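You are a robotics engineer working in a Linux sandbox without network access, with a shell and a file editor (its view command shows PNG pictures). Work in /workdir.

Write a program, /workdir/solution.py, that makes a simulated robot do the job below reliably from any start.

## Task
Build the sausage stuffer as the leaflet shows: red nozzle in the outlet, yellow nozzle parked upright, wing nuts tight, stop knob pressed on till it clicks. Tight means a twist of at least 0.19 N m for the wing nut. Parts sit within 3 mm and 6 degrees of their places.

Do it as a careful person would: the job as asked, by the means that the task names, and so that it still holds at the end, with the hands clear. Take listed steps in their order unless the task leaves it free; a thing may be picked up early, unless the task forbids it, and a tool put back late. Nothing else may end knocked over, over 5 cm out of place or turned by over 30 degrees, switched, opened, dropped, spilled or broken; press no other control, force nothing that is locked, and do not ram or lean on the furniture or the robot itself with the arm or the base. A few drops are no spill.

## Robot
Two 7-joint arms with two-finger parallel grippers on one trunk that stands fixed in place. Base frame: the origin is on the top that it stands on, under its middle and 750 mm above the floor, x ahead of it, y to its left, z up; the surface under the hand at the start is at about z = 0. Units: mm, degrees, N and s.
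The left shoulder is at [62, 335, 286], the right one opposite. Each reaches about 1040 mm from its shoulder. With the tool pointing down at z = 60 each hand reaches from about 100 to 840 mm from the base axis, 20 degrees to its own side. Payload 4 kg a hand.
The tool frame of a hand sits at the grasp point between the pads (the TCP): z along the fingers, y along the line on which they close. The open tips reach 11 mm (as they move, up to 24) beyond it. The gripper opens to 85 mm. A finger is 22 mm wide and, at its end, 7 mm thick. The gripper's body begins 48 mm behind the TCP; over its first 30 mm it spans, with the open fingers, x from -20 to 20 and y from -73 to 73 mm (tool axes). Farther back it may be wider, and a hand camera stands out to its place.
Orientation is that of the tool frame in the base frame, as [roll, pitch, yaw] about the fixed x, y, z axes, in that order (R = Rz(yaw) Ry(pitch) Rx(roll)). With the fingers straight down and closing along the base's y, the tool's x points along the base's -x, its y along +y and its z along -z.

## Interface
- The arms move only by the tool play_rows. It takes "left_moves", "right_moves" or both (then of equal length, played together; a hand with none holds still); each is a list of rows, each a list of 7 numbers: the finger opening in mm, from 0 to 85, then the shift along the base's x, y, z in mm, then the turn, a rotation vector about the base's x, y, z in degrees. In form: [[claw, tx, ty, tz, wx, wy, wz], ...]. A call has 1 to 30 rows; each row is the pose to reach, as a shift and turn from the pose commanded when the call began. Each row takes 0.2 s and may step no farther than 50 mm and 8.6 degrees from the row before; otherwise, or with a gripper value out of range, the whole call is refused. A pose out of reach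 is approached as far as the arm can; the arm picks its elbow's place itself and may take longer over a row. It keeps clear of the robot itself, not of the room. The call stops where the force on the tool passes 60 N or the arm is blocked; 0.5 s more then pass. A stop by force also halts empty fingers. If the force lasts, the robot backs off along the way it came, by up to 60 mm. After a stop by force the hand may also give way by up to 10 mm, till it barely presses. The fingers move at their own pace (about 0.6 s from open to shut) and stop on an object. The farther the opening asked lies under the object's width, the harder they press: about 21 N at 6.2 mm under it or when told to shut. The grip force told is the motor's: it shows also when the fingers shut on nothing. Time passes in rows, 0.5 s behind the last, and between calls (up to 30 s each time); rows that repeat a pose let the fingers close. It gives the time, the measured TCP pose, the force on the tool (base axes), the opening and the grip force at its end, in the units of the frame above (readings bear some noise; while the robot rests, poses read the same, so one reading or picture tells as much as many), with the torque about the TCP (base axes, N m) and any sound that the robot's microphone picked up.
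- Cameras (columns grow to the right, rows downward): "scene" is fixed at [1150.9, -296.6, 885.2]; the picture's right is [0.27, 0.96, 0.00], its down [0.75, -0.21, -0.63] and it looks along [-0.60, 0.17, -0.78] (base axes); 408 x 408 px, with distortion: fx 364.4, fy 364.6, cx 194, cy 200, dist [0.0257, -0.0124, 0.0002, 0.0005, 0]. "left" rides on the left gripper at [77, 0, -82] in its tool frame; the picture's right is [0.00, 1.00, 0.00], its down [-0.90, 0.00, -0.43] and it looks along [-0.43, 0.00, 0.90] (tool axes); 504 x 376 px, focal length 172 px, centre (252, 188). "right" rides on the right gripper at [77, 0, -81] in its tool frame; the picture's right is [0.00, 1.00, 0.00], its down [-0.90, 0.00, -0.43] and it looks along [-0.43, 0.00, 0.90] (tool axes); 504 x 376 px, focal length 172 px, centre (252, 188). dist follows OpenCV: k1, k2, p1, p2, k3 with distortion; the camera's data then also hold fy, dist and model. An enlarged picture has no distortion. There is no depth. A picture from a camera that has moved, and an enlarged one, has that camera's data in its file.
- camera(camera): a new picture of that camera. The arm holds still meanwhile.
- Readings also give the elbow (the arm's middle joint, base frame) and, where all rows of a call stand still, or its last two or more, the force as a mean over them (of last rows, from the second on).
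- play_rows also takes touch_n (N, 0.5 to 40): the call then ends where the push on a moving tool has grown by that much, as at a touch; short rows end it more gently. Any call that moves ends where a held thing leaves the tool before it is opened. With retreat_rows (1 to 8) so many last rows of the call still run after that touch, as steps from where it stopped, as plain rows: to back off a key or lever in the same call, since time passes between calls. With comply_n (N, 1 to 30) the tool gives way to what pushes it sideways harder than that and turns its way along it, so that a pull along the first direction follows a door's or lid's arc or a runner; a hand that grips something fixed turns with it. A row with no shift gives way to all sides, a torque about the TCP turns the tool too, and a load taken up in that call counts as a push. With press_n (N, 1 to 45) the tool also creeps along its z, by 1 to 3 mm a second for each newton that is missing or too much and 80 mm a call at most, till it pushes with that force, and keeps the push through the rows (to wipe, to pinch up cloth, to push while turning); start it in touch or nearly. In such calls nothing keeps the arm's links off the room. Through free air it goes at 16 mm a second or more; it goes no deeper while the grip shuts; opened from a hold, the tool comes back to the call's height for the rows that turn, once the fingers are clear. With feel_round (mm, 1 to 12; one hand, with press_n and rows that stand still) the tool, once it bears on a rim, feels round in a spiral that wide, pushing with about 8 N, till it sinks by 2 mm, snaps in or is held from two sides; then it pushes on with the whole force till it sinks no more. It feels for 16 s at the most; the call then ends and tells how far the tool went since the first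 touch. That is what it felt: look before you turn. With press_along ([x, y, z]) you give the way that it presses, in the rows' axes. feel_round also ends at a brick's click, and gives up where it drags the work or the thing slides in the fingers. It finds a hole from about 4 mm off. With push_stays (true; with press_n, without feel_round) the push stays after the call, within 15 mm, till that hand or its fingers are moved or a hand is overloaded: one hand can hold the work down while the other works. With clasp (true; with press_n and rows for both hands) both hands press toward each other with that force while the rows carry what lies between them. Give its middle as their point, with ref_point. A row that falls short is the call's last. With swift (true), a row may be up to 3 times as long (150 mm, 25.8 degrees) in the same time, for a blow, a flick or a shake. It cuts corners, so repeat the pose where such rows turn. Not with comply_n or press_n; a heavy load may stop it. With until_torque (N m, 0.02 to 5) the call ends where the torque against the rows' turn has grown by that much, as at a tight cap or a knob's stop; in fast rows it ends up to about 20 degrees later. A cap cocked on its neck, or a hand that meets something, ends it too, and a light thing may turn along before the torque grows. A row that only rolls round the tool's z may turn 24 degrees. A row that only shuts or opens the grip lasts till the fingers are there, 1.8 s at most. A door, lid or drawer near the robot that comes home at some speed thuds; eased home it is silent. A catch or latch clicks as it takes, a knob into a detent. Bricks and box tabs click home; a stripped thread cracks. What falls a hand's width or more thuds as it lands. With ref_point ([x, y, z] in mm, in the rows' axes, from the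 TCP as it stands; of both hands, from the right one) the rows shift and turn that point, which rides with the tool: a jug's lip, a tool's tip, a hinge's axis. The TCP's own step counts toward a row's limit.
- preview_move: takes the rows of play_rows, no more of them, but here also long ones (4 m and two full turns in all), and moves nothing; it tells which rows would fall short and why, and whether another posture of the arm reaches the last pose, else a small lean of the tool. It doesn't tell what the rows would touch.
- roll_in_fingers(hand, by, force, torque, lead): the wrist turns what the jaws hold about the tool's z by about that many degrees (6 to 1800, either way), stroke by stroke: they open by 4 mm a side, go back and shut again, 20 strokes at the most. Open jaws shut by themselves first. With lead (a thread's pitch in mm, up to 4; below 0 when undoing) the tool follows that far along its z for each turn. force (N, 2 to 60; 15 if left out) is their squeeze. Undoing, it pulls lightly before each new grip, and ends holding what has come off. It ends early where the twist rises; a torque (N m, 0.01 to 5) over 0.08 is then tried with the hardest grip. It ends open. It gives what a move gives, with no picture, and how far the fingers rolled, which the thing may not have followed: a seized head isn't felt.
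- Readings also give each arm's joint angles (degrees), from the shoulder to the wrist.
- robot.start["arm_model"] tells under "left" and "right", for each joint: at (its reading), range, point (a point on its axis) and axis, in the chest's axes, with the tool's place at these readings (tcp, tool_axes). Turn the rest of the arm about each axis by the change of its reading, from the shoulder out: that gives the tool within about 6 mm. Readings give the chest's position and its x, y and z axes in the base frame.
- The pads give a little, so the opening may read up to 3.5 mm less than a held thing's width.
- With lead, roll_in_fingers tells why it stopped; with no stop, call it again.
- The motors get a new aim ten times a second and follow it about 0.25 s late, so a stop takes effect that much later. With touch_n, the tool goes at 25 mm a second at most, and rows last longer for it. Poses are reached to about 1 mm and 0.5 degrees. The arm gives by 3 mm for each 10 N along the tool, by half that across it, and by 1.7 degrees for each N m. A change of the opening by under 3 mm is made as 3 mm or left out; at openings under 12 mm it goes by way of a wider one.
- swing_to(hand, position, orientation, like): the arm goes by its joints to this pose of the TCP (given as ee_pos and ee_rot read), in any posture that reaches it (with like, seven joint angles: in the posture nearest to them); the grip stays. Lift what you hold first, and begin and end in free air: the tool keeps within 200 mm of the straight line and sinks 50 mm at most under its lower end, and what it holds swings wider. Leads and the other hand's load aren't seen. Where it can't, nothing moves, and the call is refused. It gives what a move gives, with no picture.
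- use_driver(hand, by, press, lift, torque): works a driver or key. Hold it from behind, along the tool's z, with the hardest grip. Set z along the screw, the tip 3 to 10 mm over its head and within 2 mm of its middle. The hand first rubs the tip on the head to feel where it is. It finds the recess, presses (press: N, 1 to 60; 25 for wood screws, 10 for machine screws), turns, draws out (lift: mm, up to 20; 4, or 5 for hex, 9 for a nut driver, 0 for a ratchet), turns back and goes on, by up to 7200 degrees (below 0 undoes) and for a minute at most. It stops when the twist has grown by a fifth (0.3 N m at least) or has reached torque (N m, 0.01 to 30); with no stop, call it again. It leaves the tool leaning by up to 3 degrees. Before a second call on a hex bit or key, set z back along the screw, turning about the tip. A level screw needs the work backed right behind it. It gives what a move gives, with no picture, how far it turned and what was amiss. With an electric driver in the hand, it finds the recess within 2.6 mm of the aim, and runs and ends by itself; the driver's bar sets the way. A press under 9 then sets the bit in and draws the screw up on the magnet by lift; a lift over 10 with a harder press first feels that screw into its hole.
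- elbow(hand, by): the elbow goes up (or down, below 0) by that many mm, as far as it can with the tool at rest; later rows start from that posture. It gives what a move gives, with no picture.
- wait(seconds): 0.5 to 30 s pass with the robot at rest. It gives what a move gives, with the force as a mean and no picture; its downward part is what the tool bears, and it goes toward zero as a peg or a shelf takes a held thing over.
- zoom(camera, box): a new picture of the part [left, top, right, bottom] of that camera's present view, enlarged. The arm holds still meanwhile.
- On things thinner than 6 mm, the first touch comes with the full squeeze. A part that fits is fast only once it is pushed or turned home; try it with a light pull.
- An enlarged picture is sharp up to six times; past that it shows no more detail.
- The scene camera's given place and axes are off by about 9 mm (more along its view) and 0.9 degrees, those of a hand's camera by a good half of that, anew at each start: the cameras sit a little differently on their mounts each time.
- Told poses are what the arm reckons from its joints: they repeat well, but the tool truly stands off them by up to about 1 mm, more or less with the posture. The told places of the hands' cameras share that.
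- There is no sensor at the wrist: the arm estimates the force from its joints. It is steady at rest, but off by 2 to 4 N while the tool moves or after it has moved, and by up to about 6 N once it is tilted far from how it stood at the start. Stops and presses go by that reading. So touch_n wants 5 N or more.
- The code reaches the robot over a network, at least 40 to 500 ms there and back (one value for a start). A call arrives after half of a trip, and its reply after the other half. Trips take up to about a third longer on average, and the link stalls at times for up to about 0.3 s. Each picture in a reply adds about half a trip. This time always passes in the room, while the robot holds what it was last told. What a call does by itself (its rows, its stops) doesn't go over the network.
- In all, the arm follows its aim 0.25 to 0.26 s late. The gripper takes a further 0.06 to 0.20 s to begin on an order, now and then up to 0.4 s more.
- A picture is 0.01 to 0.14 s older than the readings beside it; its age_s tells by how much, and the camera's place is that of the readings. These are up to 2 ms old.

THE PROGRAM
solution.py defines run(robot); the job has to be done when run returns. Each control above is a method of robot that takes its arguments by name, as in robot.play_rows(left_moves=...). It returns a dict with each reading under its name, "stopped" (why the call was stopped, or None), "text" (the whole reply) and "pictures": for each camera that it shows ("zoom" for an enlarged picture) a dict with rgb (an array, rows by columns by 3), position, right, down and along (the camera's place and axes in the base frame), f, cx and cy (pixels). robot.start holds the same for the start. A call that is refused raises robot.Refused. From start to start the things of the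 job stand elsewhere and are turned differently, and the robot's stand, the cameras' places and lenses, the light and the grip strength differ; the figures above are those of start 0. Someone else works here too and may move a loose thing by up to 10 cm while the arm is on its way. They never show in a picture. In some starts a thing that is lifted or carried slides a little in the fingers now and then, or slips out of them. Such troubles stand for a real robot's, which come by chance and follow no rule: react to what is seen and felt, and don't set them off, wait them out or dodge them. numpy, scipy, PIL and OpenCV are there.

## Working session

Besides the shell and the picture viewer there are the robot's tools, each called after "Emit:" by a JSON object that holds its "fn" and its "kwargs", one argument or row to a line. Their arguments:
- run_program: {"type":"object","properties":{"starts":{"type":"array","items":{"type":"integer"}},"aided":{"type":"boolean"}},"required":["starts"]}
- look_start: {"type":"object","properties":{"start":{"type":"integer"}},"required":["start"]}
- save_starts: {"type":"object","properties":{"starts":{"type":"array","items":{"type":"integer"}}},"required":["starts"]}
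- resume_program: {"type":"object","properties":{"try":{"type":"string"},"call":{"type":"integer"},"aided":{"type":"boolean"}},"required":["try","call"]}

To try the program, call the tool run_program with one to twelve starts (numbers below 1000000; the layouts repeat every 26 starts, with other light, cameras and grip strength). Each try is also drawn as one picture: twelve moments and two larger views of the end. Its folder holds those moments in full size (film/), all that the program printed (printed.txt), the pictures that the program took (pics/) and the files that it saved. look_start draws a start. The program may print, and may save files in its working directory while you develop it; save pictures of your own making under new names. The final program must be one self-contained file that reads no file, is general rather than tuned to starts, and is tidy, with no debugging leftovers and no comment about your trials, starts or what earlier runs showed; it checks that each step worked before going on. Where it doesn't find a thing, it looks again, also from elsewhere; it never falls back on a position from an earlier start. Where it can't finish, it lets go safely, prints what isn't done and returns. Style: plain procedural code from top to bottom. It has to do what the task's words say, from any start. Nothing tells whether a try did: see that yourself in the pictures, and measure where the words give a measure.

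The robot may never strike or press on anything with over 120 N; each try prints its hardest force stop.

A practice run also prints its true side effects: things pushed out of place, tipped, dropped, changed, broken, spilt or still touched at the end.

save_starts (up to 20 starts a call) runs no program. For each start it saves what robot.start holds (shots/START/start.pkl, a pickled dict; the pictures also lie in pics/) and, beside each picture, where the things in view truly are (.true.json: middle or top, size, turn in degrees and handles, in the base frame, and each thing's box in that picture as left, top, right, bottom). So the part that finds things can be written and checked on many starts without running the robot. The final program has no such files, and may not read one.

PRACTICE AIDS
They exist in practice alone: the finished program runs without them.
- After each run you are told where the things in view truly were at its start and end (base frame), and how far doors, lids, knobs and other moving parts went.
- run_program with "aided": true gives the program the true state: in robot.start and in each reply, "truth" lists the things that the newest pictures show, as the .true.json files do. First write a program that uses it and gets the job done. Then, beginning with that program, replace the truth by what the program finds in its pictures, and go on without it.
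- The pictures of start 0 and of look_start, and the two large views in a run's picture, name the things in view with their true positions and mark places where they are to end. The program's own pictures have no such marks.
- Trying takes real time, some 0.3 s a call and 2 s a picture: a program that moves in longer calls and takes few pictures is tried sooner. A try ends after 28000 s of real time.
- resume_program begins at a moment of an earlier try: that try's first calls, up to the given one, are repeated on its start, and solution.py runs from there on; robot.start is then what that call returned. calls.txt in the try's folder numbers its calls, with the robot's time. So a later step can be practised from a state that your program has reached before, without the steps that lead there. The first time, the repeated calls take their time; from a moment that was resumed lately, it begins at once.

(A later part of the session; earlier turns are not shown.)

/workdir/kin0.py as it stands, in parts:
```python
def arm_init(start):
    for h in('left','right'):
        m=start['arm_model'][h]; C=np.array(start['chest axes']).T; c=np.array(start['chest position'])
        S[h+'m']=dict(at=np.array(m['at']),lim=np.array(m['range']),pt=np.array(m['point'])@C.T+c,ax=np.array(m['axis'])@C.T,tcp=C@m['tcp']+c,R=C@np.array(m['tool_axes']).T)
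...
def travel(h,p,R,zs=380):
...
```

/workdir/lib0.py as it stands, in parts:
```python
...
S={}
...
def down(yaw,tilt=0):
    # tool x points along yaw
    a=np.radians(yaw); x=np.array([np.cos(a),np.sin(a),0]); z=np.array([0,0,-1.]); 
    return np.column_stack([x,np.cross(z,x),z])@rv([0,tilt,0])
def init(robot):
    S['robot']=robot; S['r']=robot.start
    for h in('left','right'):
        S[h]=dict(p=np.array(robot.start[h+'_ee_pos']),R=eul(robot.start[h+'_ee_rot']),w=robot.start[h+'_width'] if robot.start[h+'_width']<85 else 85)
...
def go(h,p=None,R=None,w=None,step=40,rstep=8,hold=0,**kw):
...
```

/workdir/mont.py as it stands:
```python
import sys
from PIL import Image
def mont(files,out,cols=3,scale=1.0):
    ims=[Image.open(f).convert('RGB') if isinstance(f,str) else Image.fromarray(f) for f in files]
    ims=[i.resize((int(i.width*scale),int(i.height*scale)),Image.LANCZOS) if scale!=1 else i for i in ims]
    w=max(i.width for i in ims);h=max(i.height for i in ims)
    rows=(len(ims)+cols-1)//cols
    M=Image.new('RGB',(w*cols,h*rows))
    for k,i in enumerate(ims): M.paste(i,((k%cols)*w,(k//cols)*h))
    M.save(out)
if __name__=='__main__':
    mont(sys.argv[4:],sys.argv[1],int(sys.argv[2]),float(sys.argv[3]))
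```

View /tmp/a.png

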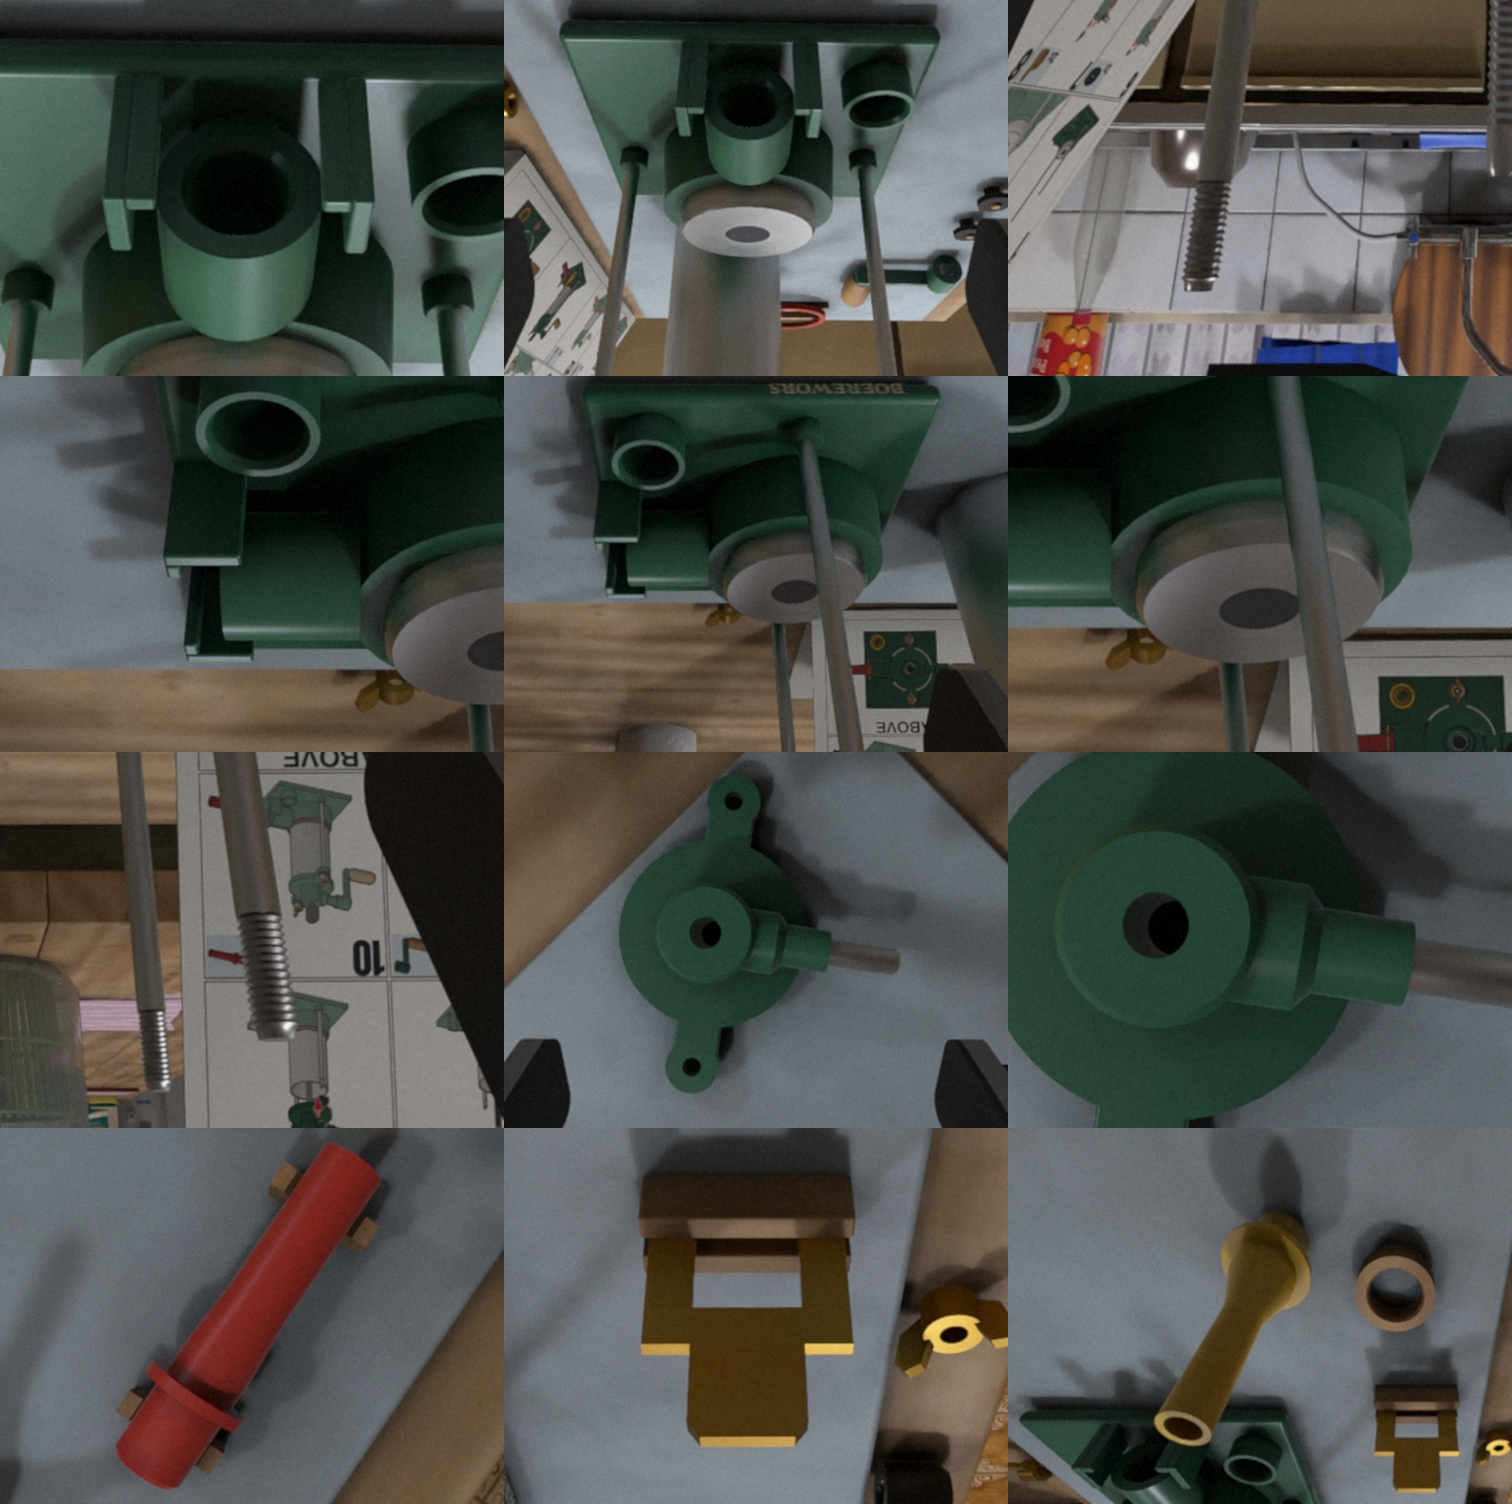

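```bash
cd /workdir; cat > body.py <<'E'
import time
def run(robot):
    init(robot); arm_init(robot.start)
    def T(name,f):
        t=time.time(); c=S['r']['clock']; r=f(); 
        if isinstance(r,dict) and 'clock' in r: S['r']=r
        print(name,'real %.1f robot %.1f'%(time.time()-t,S['r']['clock']-c))
    print('t0',time.time()%10000)
    T('wait',lambda:robot.wait(seconds=5))
    T('go',lambda:go('left',S['left']['p']+[0,100,50],step=4))
    T('cam',lambda:robot.camera(camera='left'))
    T('zoom',lambda:robot.zoom(camera='left',box=[100,100,200,200]))
    T('scene',lambda:robot.zoom(camera='scene',box=[100,100,200,200]))
    T('prev',lambda:print(robot.preview_move(left_moves=[[85,400,0,0,0,0,0],[85,300,0,-200,0,0,90]])['text']))
    T('swing',lambda:travel('left',[400,200,400],down(90)))
    print('t1',time.time()%10000)
E
cat lib0.py kin0.py body.py > solution.py
```

```text
(no output)
```

Emit:
{"fn": "run_program", "kwargs": {
  "starts": [2,3,4]
}}

```text
start 2: the program ran to its end; ended at 28 s after 8 calls; force stops 0; side effects: none; picture: runs/006_start2/film.png
truly, at the start (base frame, mm): barrel gasket middle [755.0, -295.0, 23.0], turned 135.0 degrees; stuffer barrel middle [543.0, -169.0, 72.0], turned 42.0 degrees; stuffer piston middle [634.0, -244.0, 104.0], turned -41.0 degrees; gear head middle [194.0, 130.0, 38.0], turned -99.0 degrees; thick washer middle [668.0, -32.0, 22.0], turned 135.0 degrees; thick washer middle [629.0, 7.0, 22.0], turned 135.0 degrees; stuffer crank middle [732.0, -137.0, 25.0], turned 135.0 degrees; wide nozzle middle [338.0, 278.0, 34.0], turned 169.0 degrees; thin nozzle middle [392.0, 160.0, 70.0], turned -140.0 degrees; nozzle fork middle [503.0, 133.0, 47.0], turned 135.0 degrees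; wing nut middle [584.0, 140.0, 11.0], turned 165.0 degrees; wing nut middle [340.0, -148.0, 8.0], turned 136.0 degrees; stop knob middle [652.0, 74.0, 13.0], turned 131.0 degrees; sausage stuffer leaflet middle [467.0, -412.0, 133.0], turned 136.0 degrees; stuffer bed middle [445.0, -49.0, 113.0], turned 135.0 degrees; stuffer board middle [484.0, -25.0, 16.0], turned 135.0 degrees
truly, at the end (base frame, mm): barrel gasket middle [755.0, -295.0, 23.0], turned 135.0 degrees; stuffer barrel middle [543.0, -169.0, 72.0], turned 42.0 degrees; stuffer piston middle [634.0, -244.0, 104.0], turned -41.0 degrees; gear head middle [194.0, 130.0, 38.0], turned -99.0 degrees; thick washer middle [668.0, -32.0, 22.0], turned 135.0 degrees; thick washer middle [629.0, 7.0, 22.0], turned 135.0 degrees; stuffer crank middle [732.0, -137.0, 25.0], turned 135.0 degrees; wide nozzle middle [338.0, 278.0, 34.0], turned 169.0 degrees; thin nozzle middle [392.0, 160.0, 70.0], turned -140.0 degrees; nozzle fork middle [503.0, 133.0, 47.0], turned 135.0 degrees; wing nut middle [584.0, 140.0, 11.0], turned 165.0 degrees; wing nut middle [340.0, -148.0, 8.0], turned 136.0 degrees; stop knob middle [652.0, 74.0, 13.0], turned 131.0 degrees; sausage stuffer leaflet middle [467.0, -412.0, 133.0], turned 136.0 degrees; stuffer bed middle [445.0, -49.0, 113.0], turned 135.0 degrees; stuffer board middle [484.0, -25.0, 16.0], turned 135.0 degrees
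t0 1178.7743339538574
wait real 6.0 robot 5.6
go real 8.2 robot 6.3
cam real 1.7 robot 0.0
zoom real 0.8 robot 0.0
scene real 1.0 robot 0.0
left hand would fall short: row 1, 2 (row 1: joint 6 at its end (1 is at the shoulder); short by 178.0 mm and 0.0 degrees; another posture of the arm reaches the last pose)
prev real 1.1 robot 0.0
swing real 22.1 robot 16.5
t1 1219.8161063194275

start 3: the program ran to its end; ended at 28 s after 8 calls; force stops 0; side effects: none; picture: runs/006_start3/film.png
truly, at the start (base frame, mm): barrel gasket middle [754.0, -224.0, 23.0], turned 135.0 degrees; stuffer barrel middle [590.0, -116.0, 72.0], turned -167.0 degrees; stuffer piston middle [635.0, -260.0, 104.0], turned -167.0 degrees; gear head middle [241.0, 158.0, 38.0], turned 84.0 degrees; thick washer middle [668.0, 39.0, 22.0], turned 135.0 degrees; thick washer middle [629.0, 78.0, 22.0], turned 135.0 degrees; stuffer crank middle [732.0, -67.0, 25.0], turned 135.0 degrees; wide nozzle middle [338.0, 348.0, 34.0], turned 169.0 degrees; thin nozzle middle [503.0, 146.0, 70.0], turned 85.0 degrees; nozzle fork middle [503.0, 204.0, 47.0], turned 135.0 degrees; wing nut middle [667.0, -172.0, 23.0], turned -1.0 degrees; wing nut middle [344.0, 247.0, 23.0], turned -62.0 degrees; stop knob middle [824.0, -131.0, 26.0], turned -128.0 degrees; sausage stuffer leaflet middle [446.0, -333.0, 133.0], turned 138.0 degrees; stuffer bed middle [445.0, 22.0, 113.0], turned 135.0 degrees; stuffer board middle [484.0, 46.0, 16.0], turned 135.0 degrees
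truly, at the end (base frame, mm): barrel gasket middle [754.0, -224.0, 23.0], turned 135.0 degrees; stuffer barrel middle [590.0, -116.0, 72.0], turned -167.0 degrees; stuffer piston middle [635.0, -260.0, 104.0], turned -167.0 degrees; gear head middle [241.0, 158.0, 38.0], turned 84.0 degrees; thick washer middle [668.0, 39.0, 22.0], turned 135.0 degrees; thick washer middle [629.0, 78.0, 22.0], turned 135.0 degrees; stuffer crank middle [732.0, -67.0, 25.0], turned 135.0 degrees; wide nozzle middle [338.0, 348.0, 34.0], turned 169.0 degrees; thin nozzle middle [503.0, 146.0, 70.0], turned 85.0 degrees; nozzle fork middle [503.0, 204.0, 47.0], turned 135.0 degrees; wing nut middle [667.0, -172.0, 23.0], turned -1.0 degrees; wing nut middle [344.0, 247.0, 23.0], turned -62.0 degrees; stop knob middle [824.0, -131.0, 26.0], turned -128.0 degrees; sausage stuffer leaflet middle [446.0, -333.0, 133.0], turned 138.0 degrees; stuffer bed middle [445.0, 22.0, 113.0], turned 135.0 degrees; stuffer board middle [484.0, 46.0, 16.0], turned 135.0 degrees
t0 1178.6817333698273
wait real 6.5 robot 5.6
go real 8.4 robot 6.2
cam real 1.8 robot 0.0
zoom real 0.8 robot 0.0
scene real 1.0 robot 0.0
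left hand would fall short: row 1, 2 (row 1: joint 6 at its end (1 is at the shoulder); short by 186.0 mm and 0.0 degrees; another posture of the arm reaches the last pose)
prev real 1.0 robot 0.0
swing real 19.3 robot 16.4
t1 1217.4647948741913

start 4: the program ran to its end; ended at 29 s after 8 calls; force stops 0; side effects: none; picture: runs/006_start4/film.png
truly, at the start (base frame, mm): barrel gasket middle [755.0, -295.0, 23.0], turned 135.0 degrees; stuffer barrel middle [619.0, -224.0, 72.0], turned -48.0 degrees; stuffer piston middle [661.0, -371.0, 104.0], turned 135.0 degrees; gear head middle [126.0, 110.0, 38.0], turned 180.0 degrees; thick washer middle [668.0, -32.0, 22.0], turned 135.0 degrees; thick washer middle [629.0, 7.0, 22.0], turned 135.0 degrees; stuffer crank middle [732.0, -137.0, 25.0], turned 135.0 degrees; wide nozzle middle [338.0, 278.0, 34.0], turned 168.0 degrees; thin nozzle middle [230.0, 257.0, 70.0], turned 32.0 degrees; nozzle fork middle [503.0, 133.0, 47.0], turned 135.0 degrees; wing nut middle [514.0, -180.0, 23.0], turned 30.0 degrees; wing nut middle [328.0, 143.0, 23.0], turned -86.0 degrees; stop knob middle [337.0, 38.0, 26.0], turned 108.0 degrees; sausage stuffer leaflet middle [444.0, -422.0, 133.0], turned 130.0 degrees; stuffer bed middle [445.0, -49.0, 113.0], turned 135.0 degrees; stuffer board middle [484.0, -25.0, 16.0], turned 135.0 degrees
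truly, at the end (base frame, mm): barrel gasket middle [755.0, -295.0, 23.0], turned 135.0 degrees; stuffer barrel middle [619.0, -224.0, 72.0], turned -48.0 degrees; stuffer piston middle [661.0, -371.0, 104.0], turned 135.0 degrees; gear head middle [126.0, 110.0, 38.0], turned 180.0 degrees; thick washer middle [668.0, -32.0, 22.0], turned 135.0 degrees; thick washer middle [629.0, 7.0, 22.0], turned 135.0 degrees; stuffer crank middle [732.0, -137.0, 25.0], turned 135.0 degrees; wide nozzle middle [338.0, 278.0, 34.0], turned 168.0 degrees; thin nozzle middle [230.0, 257.0, 70.0], turned 32.0 degrees; nozzle fork middle [503.0, 133.0, 47.0], turned 135.0 degrees; wing nut middle [514.0, -180.0, 23.0], turned 30.0 degrees; wing nut middle [328.0, 143.0, 23.0], turned -86.0 degrees; stop knob middle [337.0, 38.0, 26.0], turned 108.0 degrees; sausage stuffer leaflet middle [444.0, -422.0, 133.0], turned 130.0 degrees; stuffer bed middle [445.0, -49.0, 113.0], turned 135.0 degrees; stuffer board middle [484.0, -25.0, 16.0], turned 135.0 degrees
t0 1176.1908602714539
wait real 6.3 robot 5.6
go real 8.8 robot 6.3
cam real 1.5 robot 0.0
zoom real 0.9 robot 0.0
scene real 1.2 robot 0.0
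left hand would fall short: row 1, 2 (row 1: joint 6 at its end (1 is at the shoulder); short by 191.0 mm and 0.0 degrees; another posture of the arm reaches the last pose)
prev real 1.1 robot 0.0
swing real 20.6 robot 16.7
t1 1216.6023843288422
```

```bash
cd /workdir; mkdir -p src; cat > src/ex0.py <<'E'
import numpy as np, cv2, pickle
from scipy.spatial.transform import Rotation as Rot
S={}; LOG=[]
def pose(p=(0,0,0),R=np.eye(3)):
    T=np.eye(4); T[:3,:3]=R; T[:3,3]=p; return T
def rv(v): return Rot.from_rotvec(np.asarray(v,float),degrees=True).as_matrix()
def down(yaw,tilt=0):
    a=np.radians(yaw); x=np.array([np.cos(a),np.sin(a),0]); z=np.array([0,0,-1.])
    return np.column_stack([x,np.cross(z,x),z])@rv([0,tilt,0])
def call(name,**kw):
    r=getattr(S['robot'],name)(**kw)
    if 'clock' in r and name not in('zoom','camera','preview_move'): S['r']=r
    LOG.append((name,kw,r)); 
    if r.get('stopped'): print('STOP',r['stopped'])
    if 'out of reach' in r['text']: print([l for l in r['text'].split('\n') if 'out of reach' in l])
    return r
def tool(h): return pose(S['r'][h+'_ee_pos'],Rot.from_euler('xyz',S['r'][h+'_ee_rot'],degrees=True).as_matrix())
def init(robot):
    S['robot']=robot; S['r']=robot.start; S['leftw']=S['rightw']=85; LOG.append(('start',{},robot.start))
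SH={'left':np.array([62,332,286.]),'right':np.array([62,-332,286.])}
def posture(h,T):
    W=T[:3,3]-309.5*T[:3,2]; d=W-SH[h]; L=np.linalg.norm(d); az=np.arctan2(d[1],d[0]); el=np.arcsin(d[2]/L)
    a=np.arccos(np.clip((420.8**2+L*L-314.3**2)/(2*420.8*L),-1,1))
    E=SH[h]+420.8*np.array([np.cos(az)*np.cos(el+a),np.sin(az)*np.cos(el+a),np.sin(el+a)])
    f=(W-E)/np.linalg.norm(W-E); hh=np.cross(f,T[:3,2])
    return L,np.degrees(np.arccos(f@T[:3,2])),np.degrees(np.arctan2(T[:3,0]@hh,-T[:3,1]@hh)),np.degrees(az)
def play(h,Ts,w=None,hold=0,**kw):
    if w is not None: S[h+'w']=w
    Ts=list(Ts)+[Ts[-1]]*hold
    T0=tool(h)
    for i in range(0,len(Ts),30):
        rows=[[float(x) for x in (S[h+'w'],*(T[:3,3]-T0[:3,3]),*Rot.from_matrix(T[:3,:3]@T0[:3,:3].T).as_rotvec(degrees=True))] for T in Ts[i:i+30]]
        r=call('play_rows',**{h+'_moves':rows},**kw); T0=Ts[min(i+29,len(Ts)-1)]
        if r['stopped']: break
    return r
def line(A,B,step=40,rstep=8):
    d=B[:3,3]-A[:3,3]; r=Rot.from_matrix(B[:3,:3]@A[:3,:3].T).as_rotvec(degrees=True)
    n=max(1,int(np.ceil(max(np.linalg.norm(d)/step,np.linalg.norm(r)/rstep))))
    return [pose(A[:3,3]+d*k/n,rv(r*k/n)@A[:3,:3]) for k in range(1,n+1)]
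def split(h,T):
    W=T[:3,3]-309.5*T[:3,2]-SH[h]; az=np.degrees(np.arctan2(W[1],W[0]))
    ax=np.cross([0,0,-1],T[:3,2]); n=np.linalg.norm(ax); t=ax/max(n,1e-9)*np.degrees(np.arctan2(n,-T[2,2]))
    x=rv(-t)@T[:3,0]; yaw=np.degrees(np.arctan2(x[1],x[0]))
    return np.r_[T[:3,3],t,az+(yaw-az+180)%360-180]
def join(s): return pose(s[:3],rv(s[3:6])@down(s[6]))
def sweep(h,A,B):
    a,b=split(h,A),split(h,B)
    n=max(1,int(np.ceil(max(np.linalg.norm(b[:3]-a[:3])/45,np.linalg.norm(b[3:]-a[3:])/7.5))))
    return [join(a+(b-a)*k/n) for k in range(1,n+1)]
def lifted(h,T,z):
    T=T.copy(); T[2,3]=max(T[2,3],z)
    for k in range(30):
        L,j6,j7,az=posture(h,T)
        if L<715 and j6<108: break
        T[:3,3]-=10*np.array([np.cos(np.radians(az)),np.sin(np.radians(az)),0])
    return T
def travel(h,T,zs=330):
    A=tool(h); A1=lifted(h,A,zs); B1=lifted(h,T,zs)
    L,j6,j7,az=posture(h,T)
    if L>730 or j6>115 or abs(j7)>172: print('infeasible',h,T[:3,3].round(),np.round([L,j6,j7])); return False
    play(h,line(A,A1)+sweep(h,A1,B1)+line(B1,T),hold=1)
    print(h[0],S['r']['clock'],np.round(posture(h,T)),S['r'][h+'_joint angles'],(tool(h)-T)[:3,3].round(1))
    return True
CAM=pose([77,0,-81.5],np.array([[0,1,0],[-.903,0,-.43],[-.43,0,.903]]).T)
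def lookpose(target,dist,yaw,elev=90):
    R=down(yaw,25.46-(90-elev)); along=R@CAM[:3,2]
    return pose(np.array(target)-along*dist-R@CAM[:3,3],R)
def zoomat(h,P,rad):
    C=tool(h)@CAM; d=(np.array(P)-C[:3,3])@C[:3,:3]; u=d[:2]/d[2]*171.6+[252,188]; r=max(rad*171.6/d[2],31.4)
    b=[u[0]-r*1.34,u[1]-r,u[0]+r*1.34,u[1]+r]
    b=[int(np.clip(round(x),0,m)) for x,m in zip(b,[504,376,504,376])]
    try: return call('zoom',camera=h,box=b)['pictures']['zoom']
    except S['robot'].Refused as e: print(e)
def dump(): pickle.dump(LOG,open('log.pkl','wb'))
u=np.array([-1,1,0])/2**.5; v=np.array([-1,-1,0])/2**.5; z=np.array([0,0,1.])
def view(h,P,dist,yaw,elev,zs):
    if travel(h,lookpose(P,dist,yaw,elev)):
        for Q,r in zs: zoomat(h,Q,r)
def flip():
    call('swing_to',hand='right',position=[400,-300,380],orientation=[180,0,0],like=[5,10,0,90,0,80,0]); print(S['r']['clock'],S['r']['right_joint angles'])
E
cat > body.py <<'E'
def run(robot):
    init(robot)
    bed=np.array([445.2,-48.3,0]); B=lambda a,b,c: bed+a*u+b*v+c*z
    travel('left',pose([300,400,380],down(90)))
    flip()
    for w in (85,40,0):
        play('right',[tool('right')],w=w,hold=3); call('camera',camera='right')
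        for y in ((-w/2,w/2) if w>50 else (0,)): zoomat('right',(tool('right')@[0,y,5,1])[:3],28)
    play('right',[tool('right')],w=85)
    for yaw in (0,110,-100):
        view('right',B(0,0,50),350,yaw,80,[(B(0,0,50),105),(B(-20,0,70),48),(B(55,-25,50),48)])
    view('right',B(-265,-141,25),230,15,95,[(B(-265,-141,25),62),(B(-393,-45,25),55),(B(-146,-170,22),20)])
    view('right',B(-265,-141,25),230,45,60,[(B(-265,-141,25),62),(B(-272,4,100),110),(B(-272,4,185),20),(B(-154,16,80),80)])
    view('right',B(-393,-45,25),200,0,95,[(B(-393,-45,25),55)])
    view('right',B(-154,16,130),260,0,90,[(B(-154,16,130),50)])
    view('right',B(-146,-170,22),170,45,70,[(B(-146,-170,22),20),(B(-59,-233,13),20)])
    view('right',B(-59,-233,13),170,100,70,[(B(-59,-233,13),20),(B(35,-232,11),20)])
    view('right',B(-59,-233,13),170,-20,70,[(B(-59,-233,13),20),(B(35,-232,11),20)])
    travel('right',pose([420,-180,400],down(0)))
    travel('left',pose([420,130,440],down(0)@rv([0,0,90])@rv([0,-45,0])))
    P=tool('right')
    for w,yaw in ((85,0),(45,0),(18,0),(18,90)):
        play('right',line(tool('right'),pose(P[:3,3],down(yaw))),w=w,hold=3)
        sc=robot.start['pictures']['scene']; d=P[:3,3]+[0,0,80]-sc['position']; uu=np.array([d@sc['right'],d@sc['down']])/(d@sc['along'])*sc['f']+[sc['cx'],sc['cy']]
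        zoomat('left',P[:3,3]+[0,0,70],130)
    dump()
E
cat src/ex0.py body.py > solution.py
```

```text
(no output)
```

Emit:
{"fn": "run_program", "kwargs": {
  "starts": [2]
}}

```text
start 2: the program ran to its end; ended at 91 s after 54 calls; force stops 0; side effects: none; picture: runs/007_start2/film.png
truly, at the start (base frame, mm): barrel gasket middle [755.0, -295.0, 23.0], turned 135.0 degrees; stuffer barrel middle [543.0, -169.0, 72.0], turned 42.0 degrees; stuffer piston middle [634.0, -244.0, 104.0], turned -41.0 degrees; gear head middle [194.0, 130.0, 38.0], turned -99.0 degrees; thick washer middle [668.0, -32.0, 22.0], turned 135.0 degrees; thick washer middle [629.0, 7.0, 22.0], turned 135.0 degrees; stuffer crank middle [732.0, -137.0, 25.0], turned 135.0 degrees; wide nozzle middle [338.0, 278.0, 34.0], turned 169.0 degrees; thin nozzle middle [392.0, 160.0, 70.0], turned -140.0 degrees; nozzle fork middle [503.0, 133.0, 47.0], turned 135.0 degrees; wing nut middle [584.0, 140.0, 11.0], turned 165.0 degrees; wing nut middle [340.0, -148.0, 8.0], turned 136.0 degrees; stop knob middle [652.0, 74.0, 13.0], turned 131.0 degrees; sausage stuffer leaflet middle [467.0, -412.0, 133.0], turned 136.0 degrees; stuffer bed middle [445.0, -49.0, 113.0], turned 135.0 degrees; stuffer board middle [484.0, -25.0, 16.0], turned 135.0 degrees
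truly, at the end (base frame, mm): barrel gasket middle [755.0, -295.0, 23.0], turned 135.0 degrees; stuffer barrel middle [543.0, -169.0, 72.0], turned 42.0 degrees; stuffer piston middle [634.0, -244.0, 104.0], turned -41.0 degrees; gear head middle [194.0, 130.0, 38.0], turned -99.0 degrees; thick washer middle [668.0, -32.0, 22.0], turned 135.0 degrees; thick washer middle [629.0, 7.0, 22.0], turned 135.0 degrees; stuffer crank middle [732.0, -137.0, 25.0], turned 135.0 degrees; wide nozzle middle [338.0, 278.0, 34.0], turned 169.0 degrees; thin nozzle middle [392.0, 160.0, 70.0], turned -140.0 degrees; nozzle fork middle [503.0, 133.0, 47.0], turned 135.0 degrees; wing nut middle [584.0, 140.0, 11.0], turned 165.0 degrees; wing nut middle [340.0, -148.0, 8.0], turned 136.0 degrees; stop knob middle [652.0, 74.0, 13.0], turned 131.0 degrees; stuffer bed middle [445.0, -49.0, 113.0], turned 135.0 degrees; sausage stuffer leaflet middle [467.0, -412.0, 133.0], turned 136.0 degrees; stuffer board middle [484.0, -25.0, 16.0], turned 135.0 degrees
l 9.3 [473.  88.  74.  16.] [-19.5, -8.7, -2.4, 100.8, -0.4, 87.9, -73.0] [ 0.1 -0.3  0.6]
17.6 [-3.1, 4.2, -9.0, 88.8, 0.9, 87.2, -5.8]
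r 28.7 [520.  61. -47.  43.] [27.2, 17.9, -20.5, 90.6, 19.7, 62.9, -54.1] [-0.9  0.7 -0.1]
r 34.1 [555.  73.  87.  28.] [-2.9, 30.0, -49.4, 81.5, 8.4, 72.3, 66.8] [ 1.  -0.4  0.4]
r 42.7 [ 616.   93. -142.   42.] [44.7, 31.8, 5.6, 67.3, 7.1, 92.9, -140.1] [-0.7  0.1 -0.2]
r 49.0 [512.  19.  -4.  17.] [9.7, 38.8, -10.8, 92.3, 22.5, 20.1, -20.4] [0.1 0.3 0.2]
infeasible right [ 755. -113.  149.] [768. 107.  27.]
r 53.7 [504.  14. -12.   4.] [0.4, 41.1, -5.5, 93.9, 20.2, 15.6, -21.8] [ 0.3 -0.4  0.2]
r 57.6 [449.  42. -38.  28.] [14.3, 10.6, -15.2, 105.9, 22.0, 43.3, -42.2] [-0.7  0.2 -0.9]
r 61.9 [649.  62.  21.  25.] [15.1, 58.8, -25.0, 55.0, 21.5, 64.9, 8.7] [ 0.7 -0.1  0.7]
r 67.7 [709.  79.  69.  32.] [24.6, 70.6, -30.9, 30.5, 24.4, 79.9, 60.8] [ 0.1 -0.2 -0.3]
r 76.8 [702.  76. -58.  37.] [34.1, 67.3, -11.3, 33.8, 15.3, 77.1, -61.2] [-0.3 -0.3  0.5]
r 81.4 [575.  92. -23.  23.] [6.1, 11.4, -21.1, 77.3, 4.1, 91.8, -26.8] [0.1 0.5 0.6]
infeasible left [420. 130. 440.] [667. 127. -54.]
the box must be [left, top, right, bottom]
the box must be [left, top, right, bottom]
the box must be [left, top, right, bottom]
the box must be [left, top, right, bottom]
```

```bash
cd /workdir; d=$(ls -d runs/*|tail -1); ls $d; ls $d/pics/*zoom*.png | wc -l;  python3 mont.py /tmp/a.png 4 0.75 $(ls $d/pics/*zoom*.png|head -16); python3 mont.py /tmp/b.png 4 0.75 $(ls $d/pics/*zoom*.png|tail -n +17)
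```

```text
calls.txt
film
film.png
log.pkl
pics
printed.txt
solution.py
24
```

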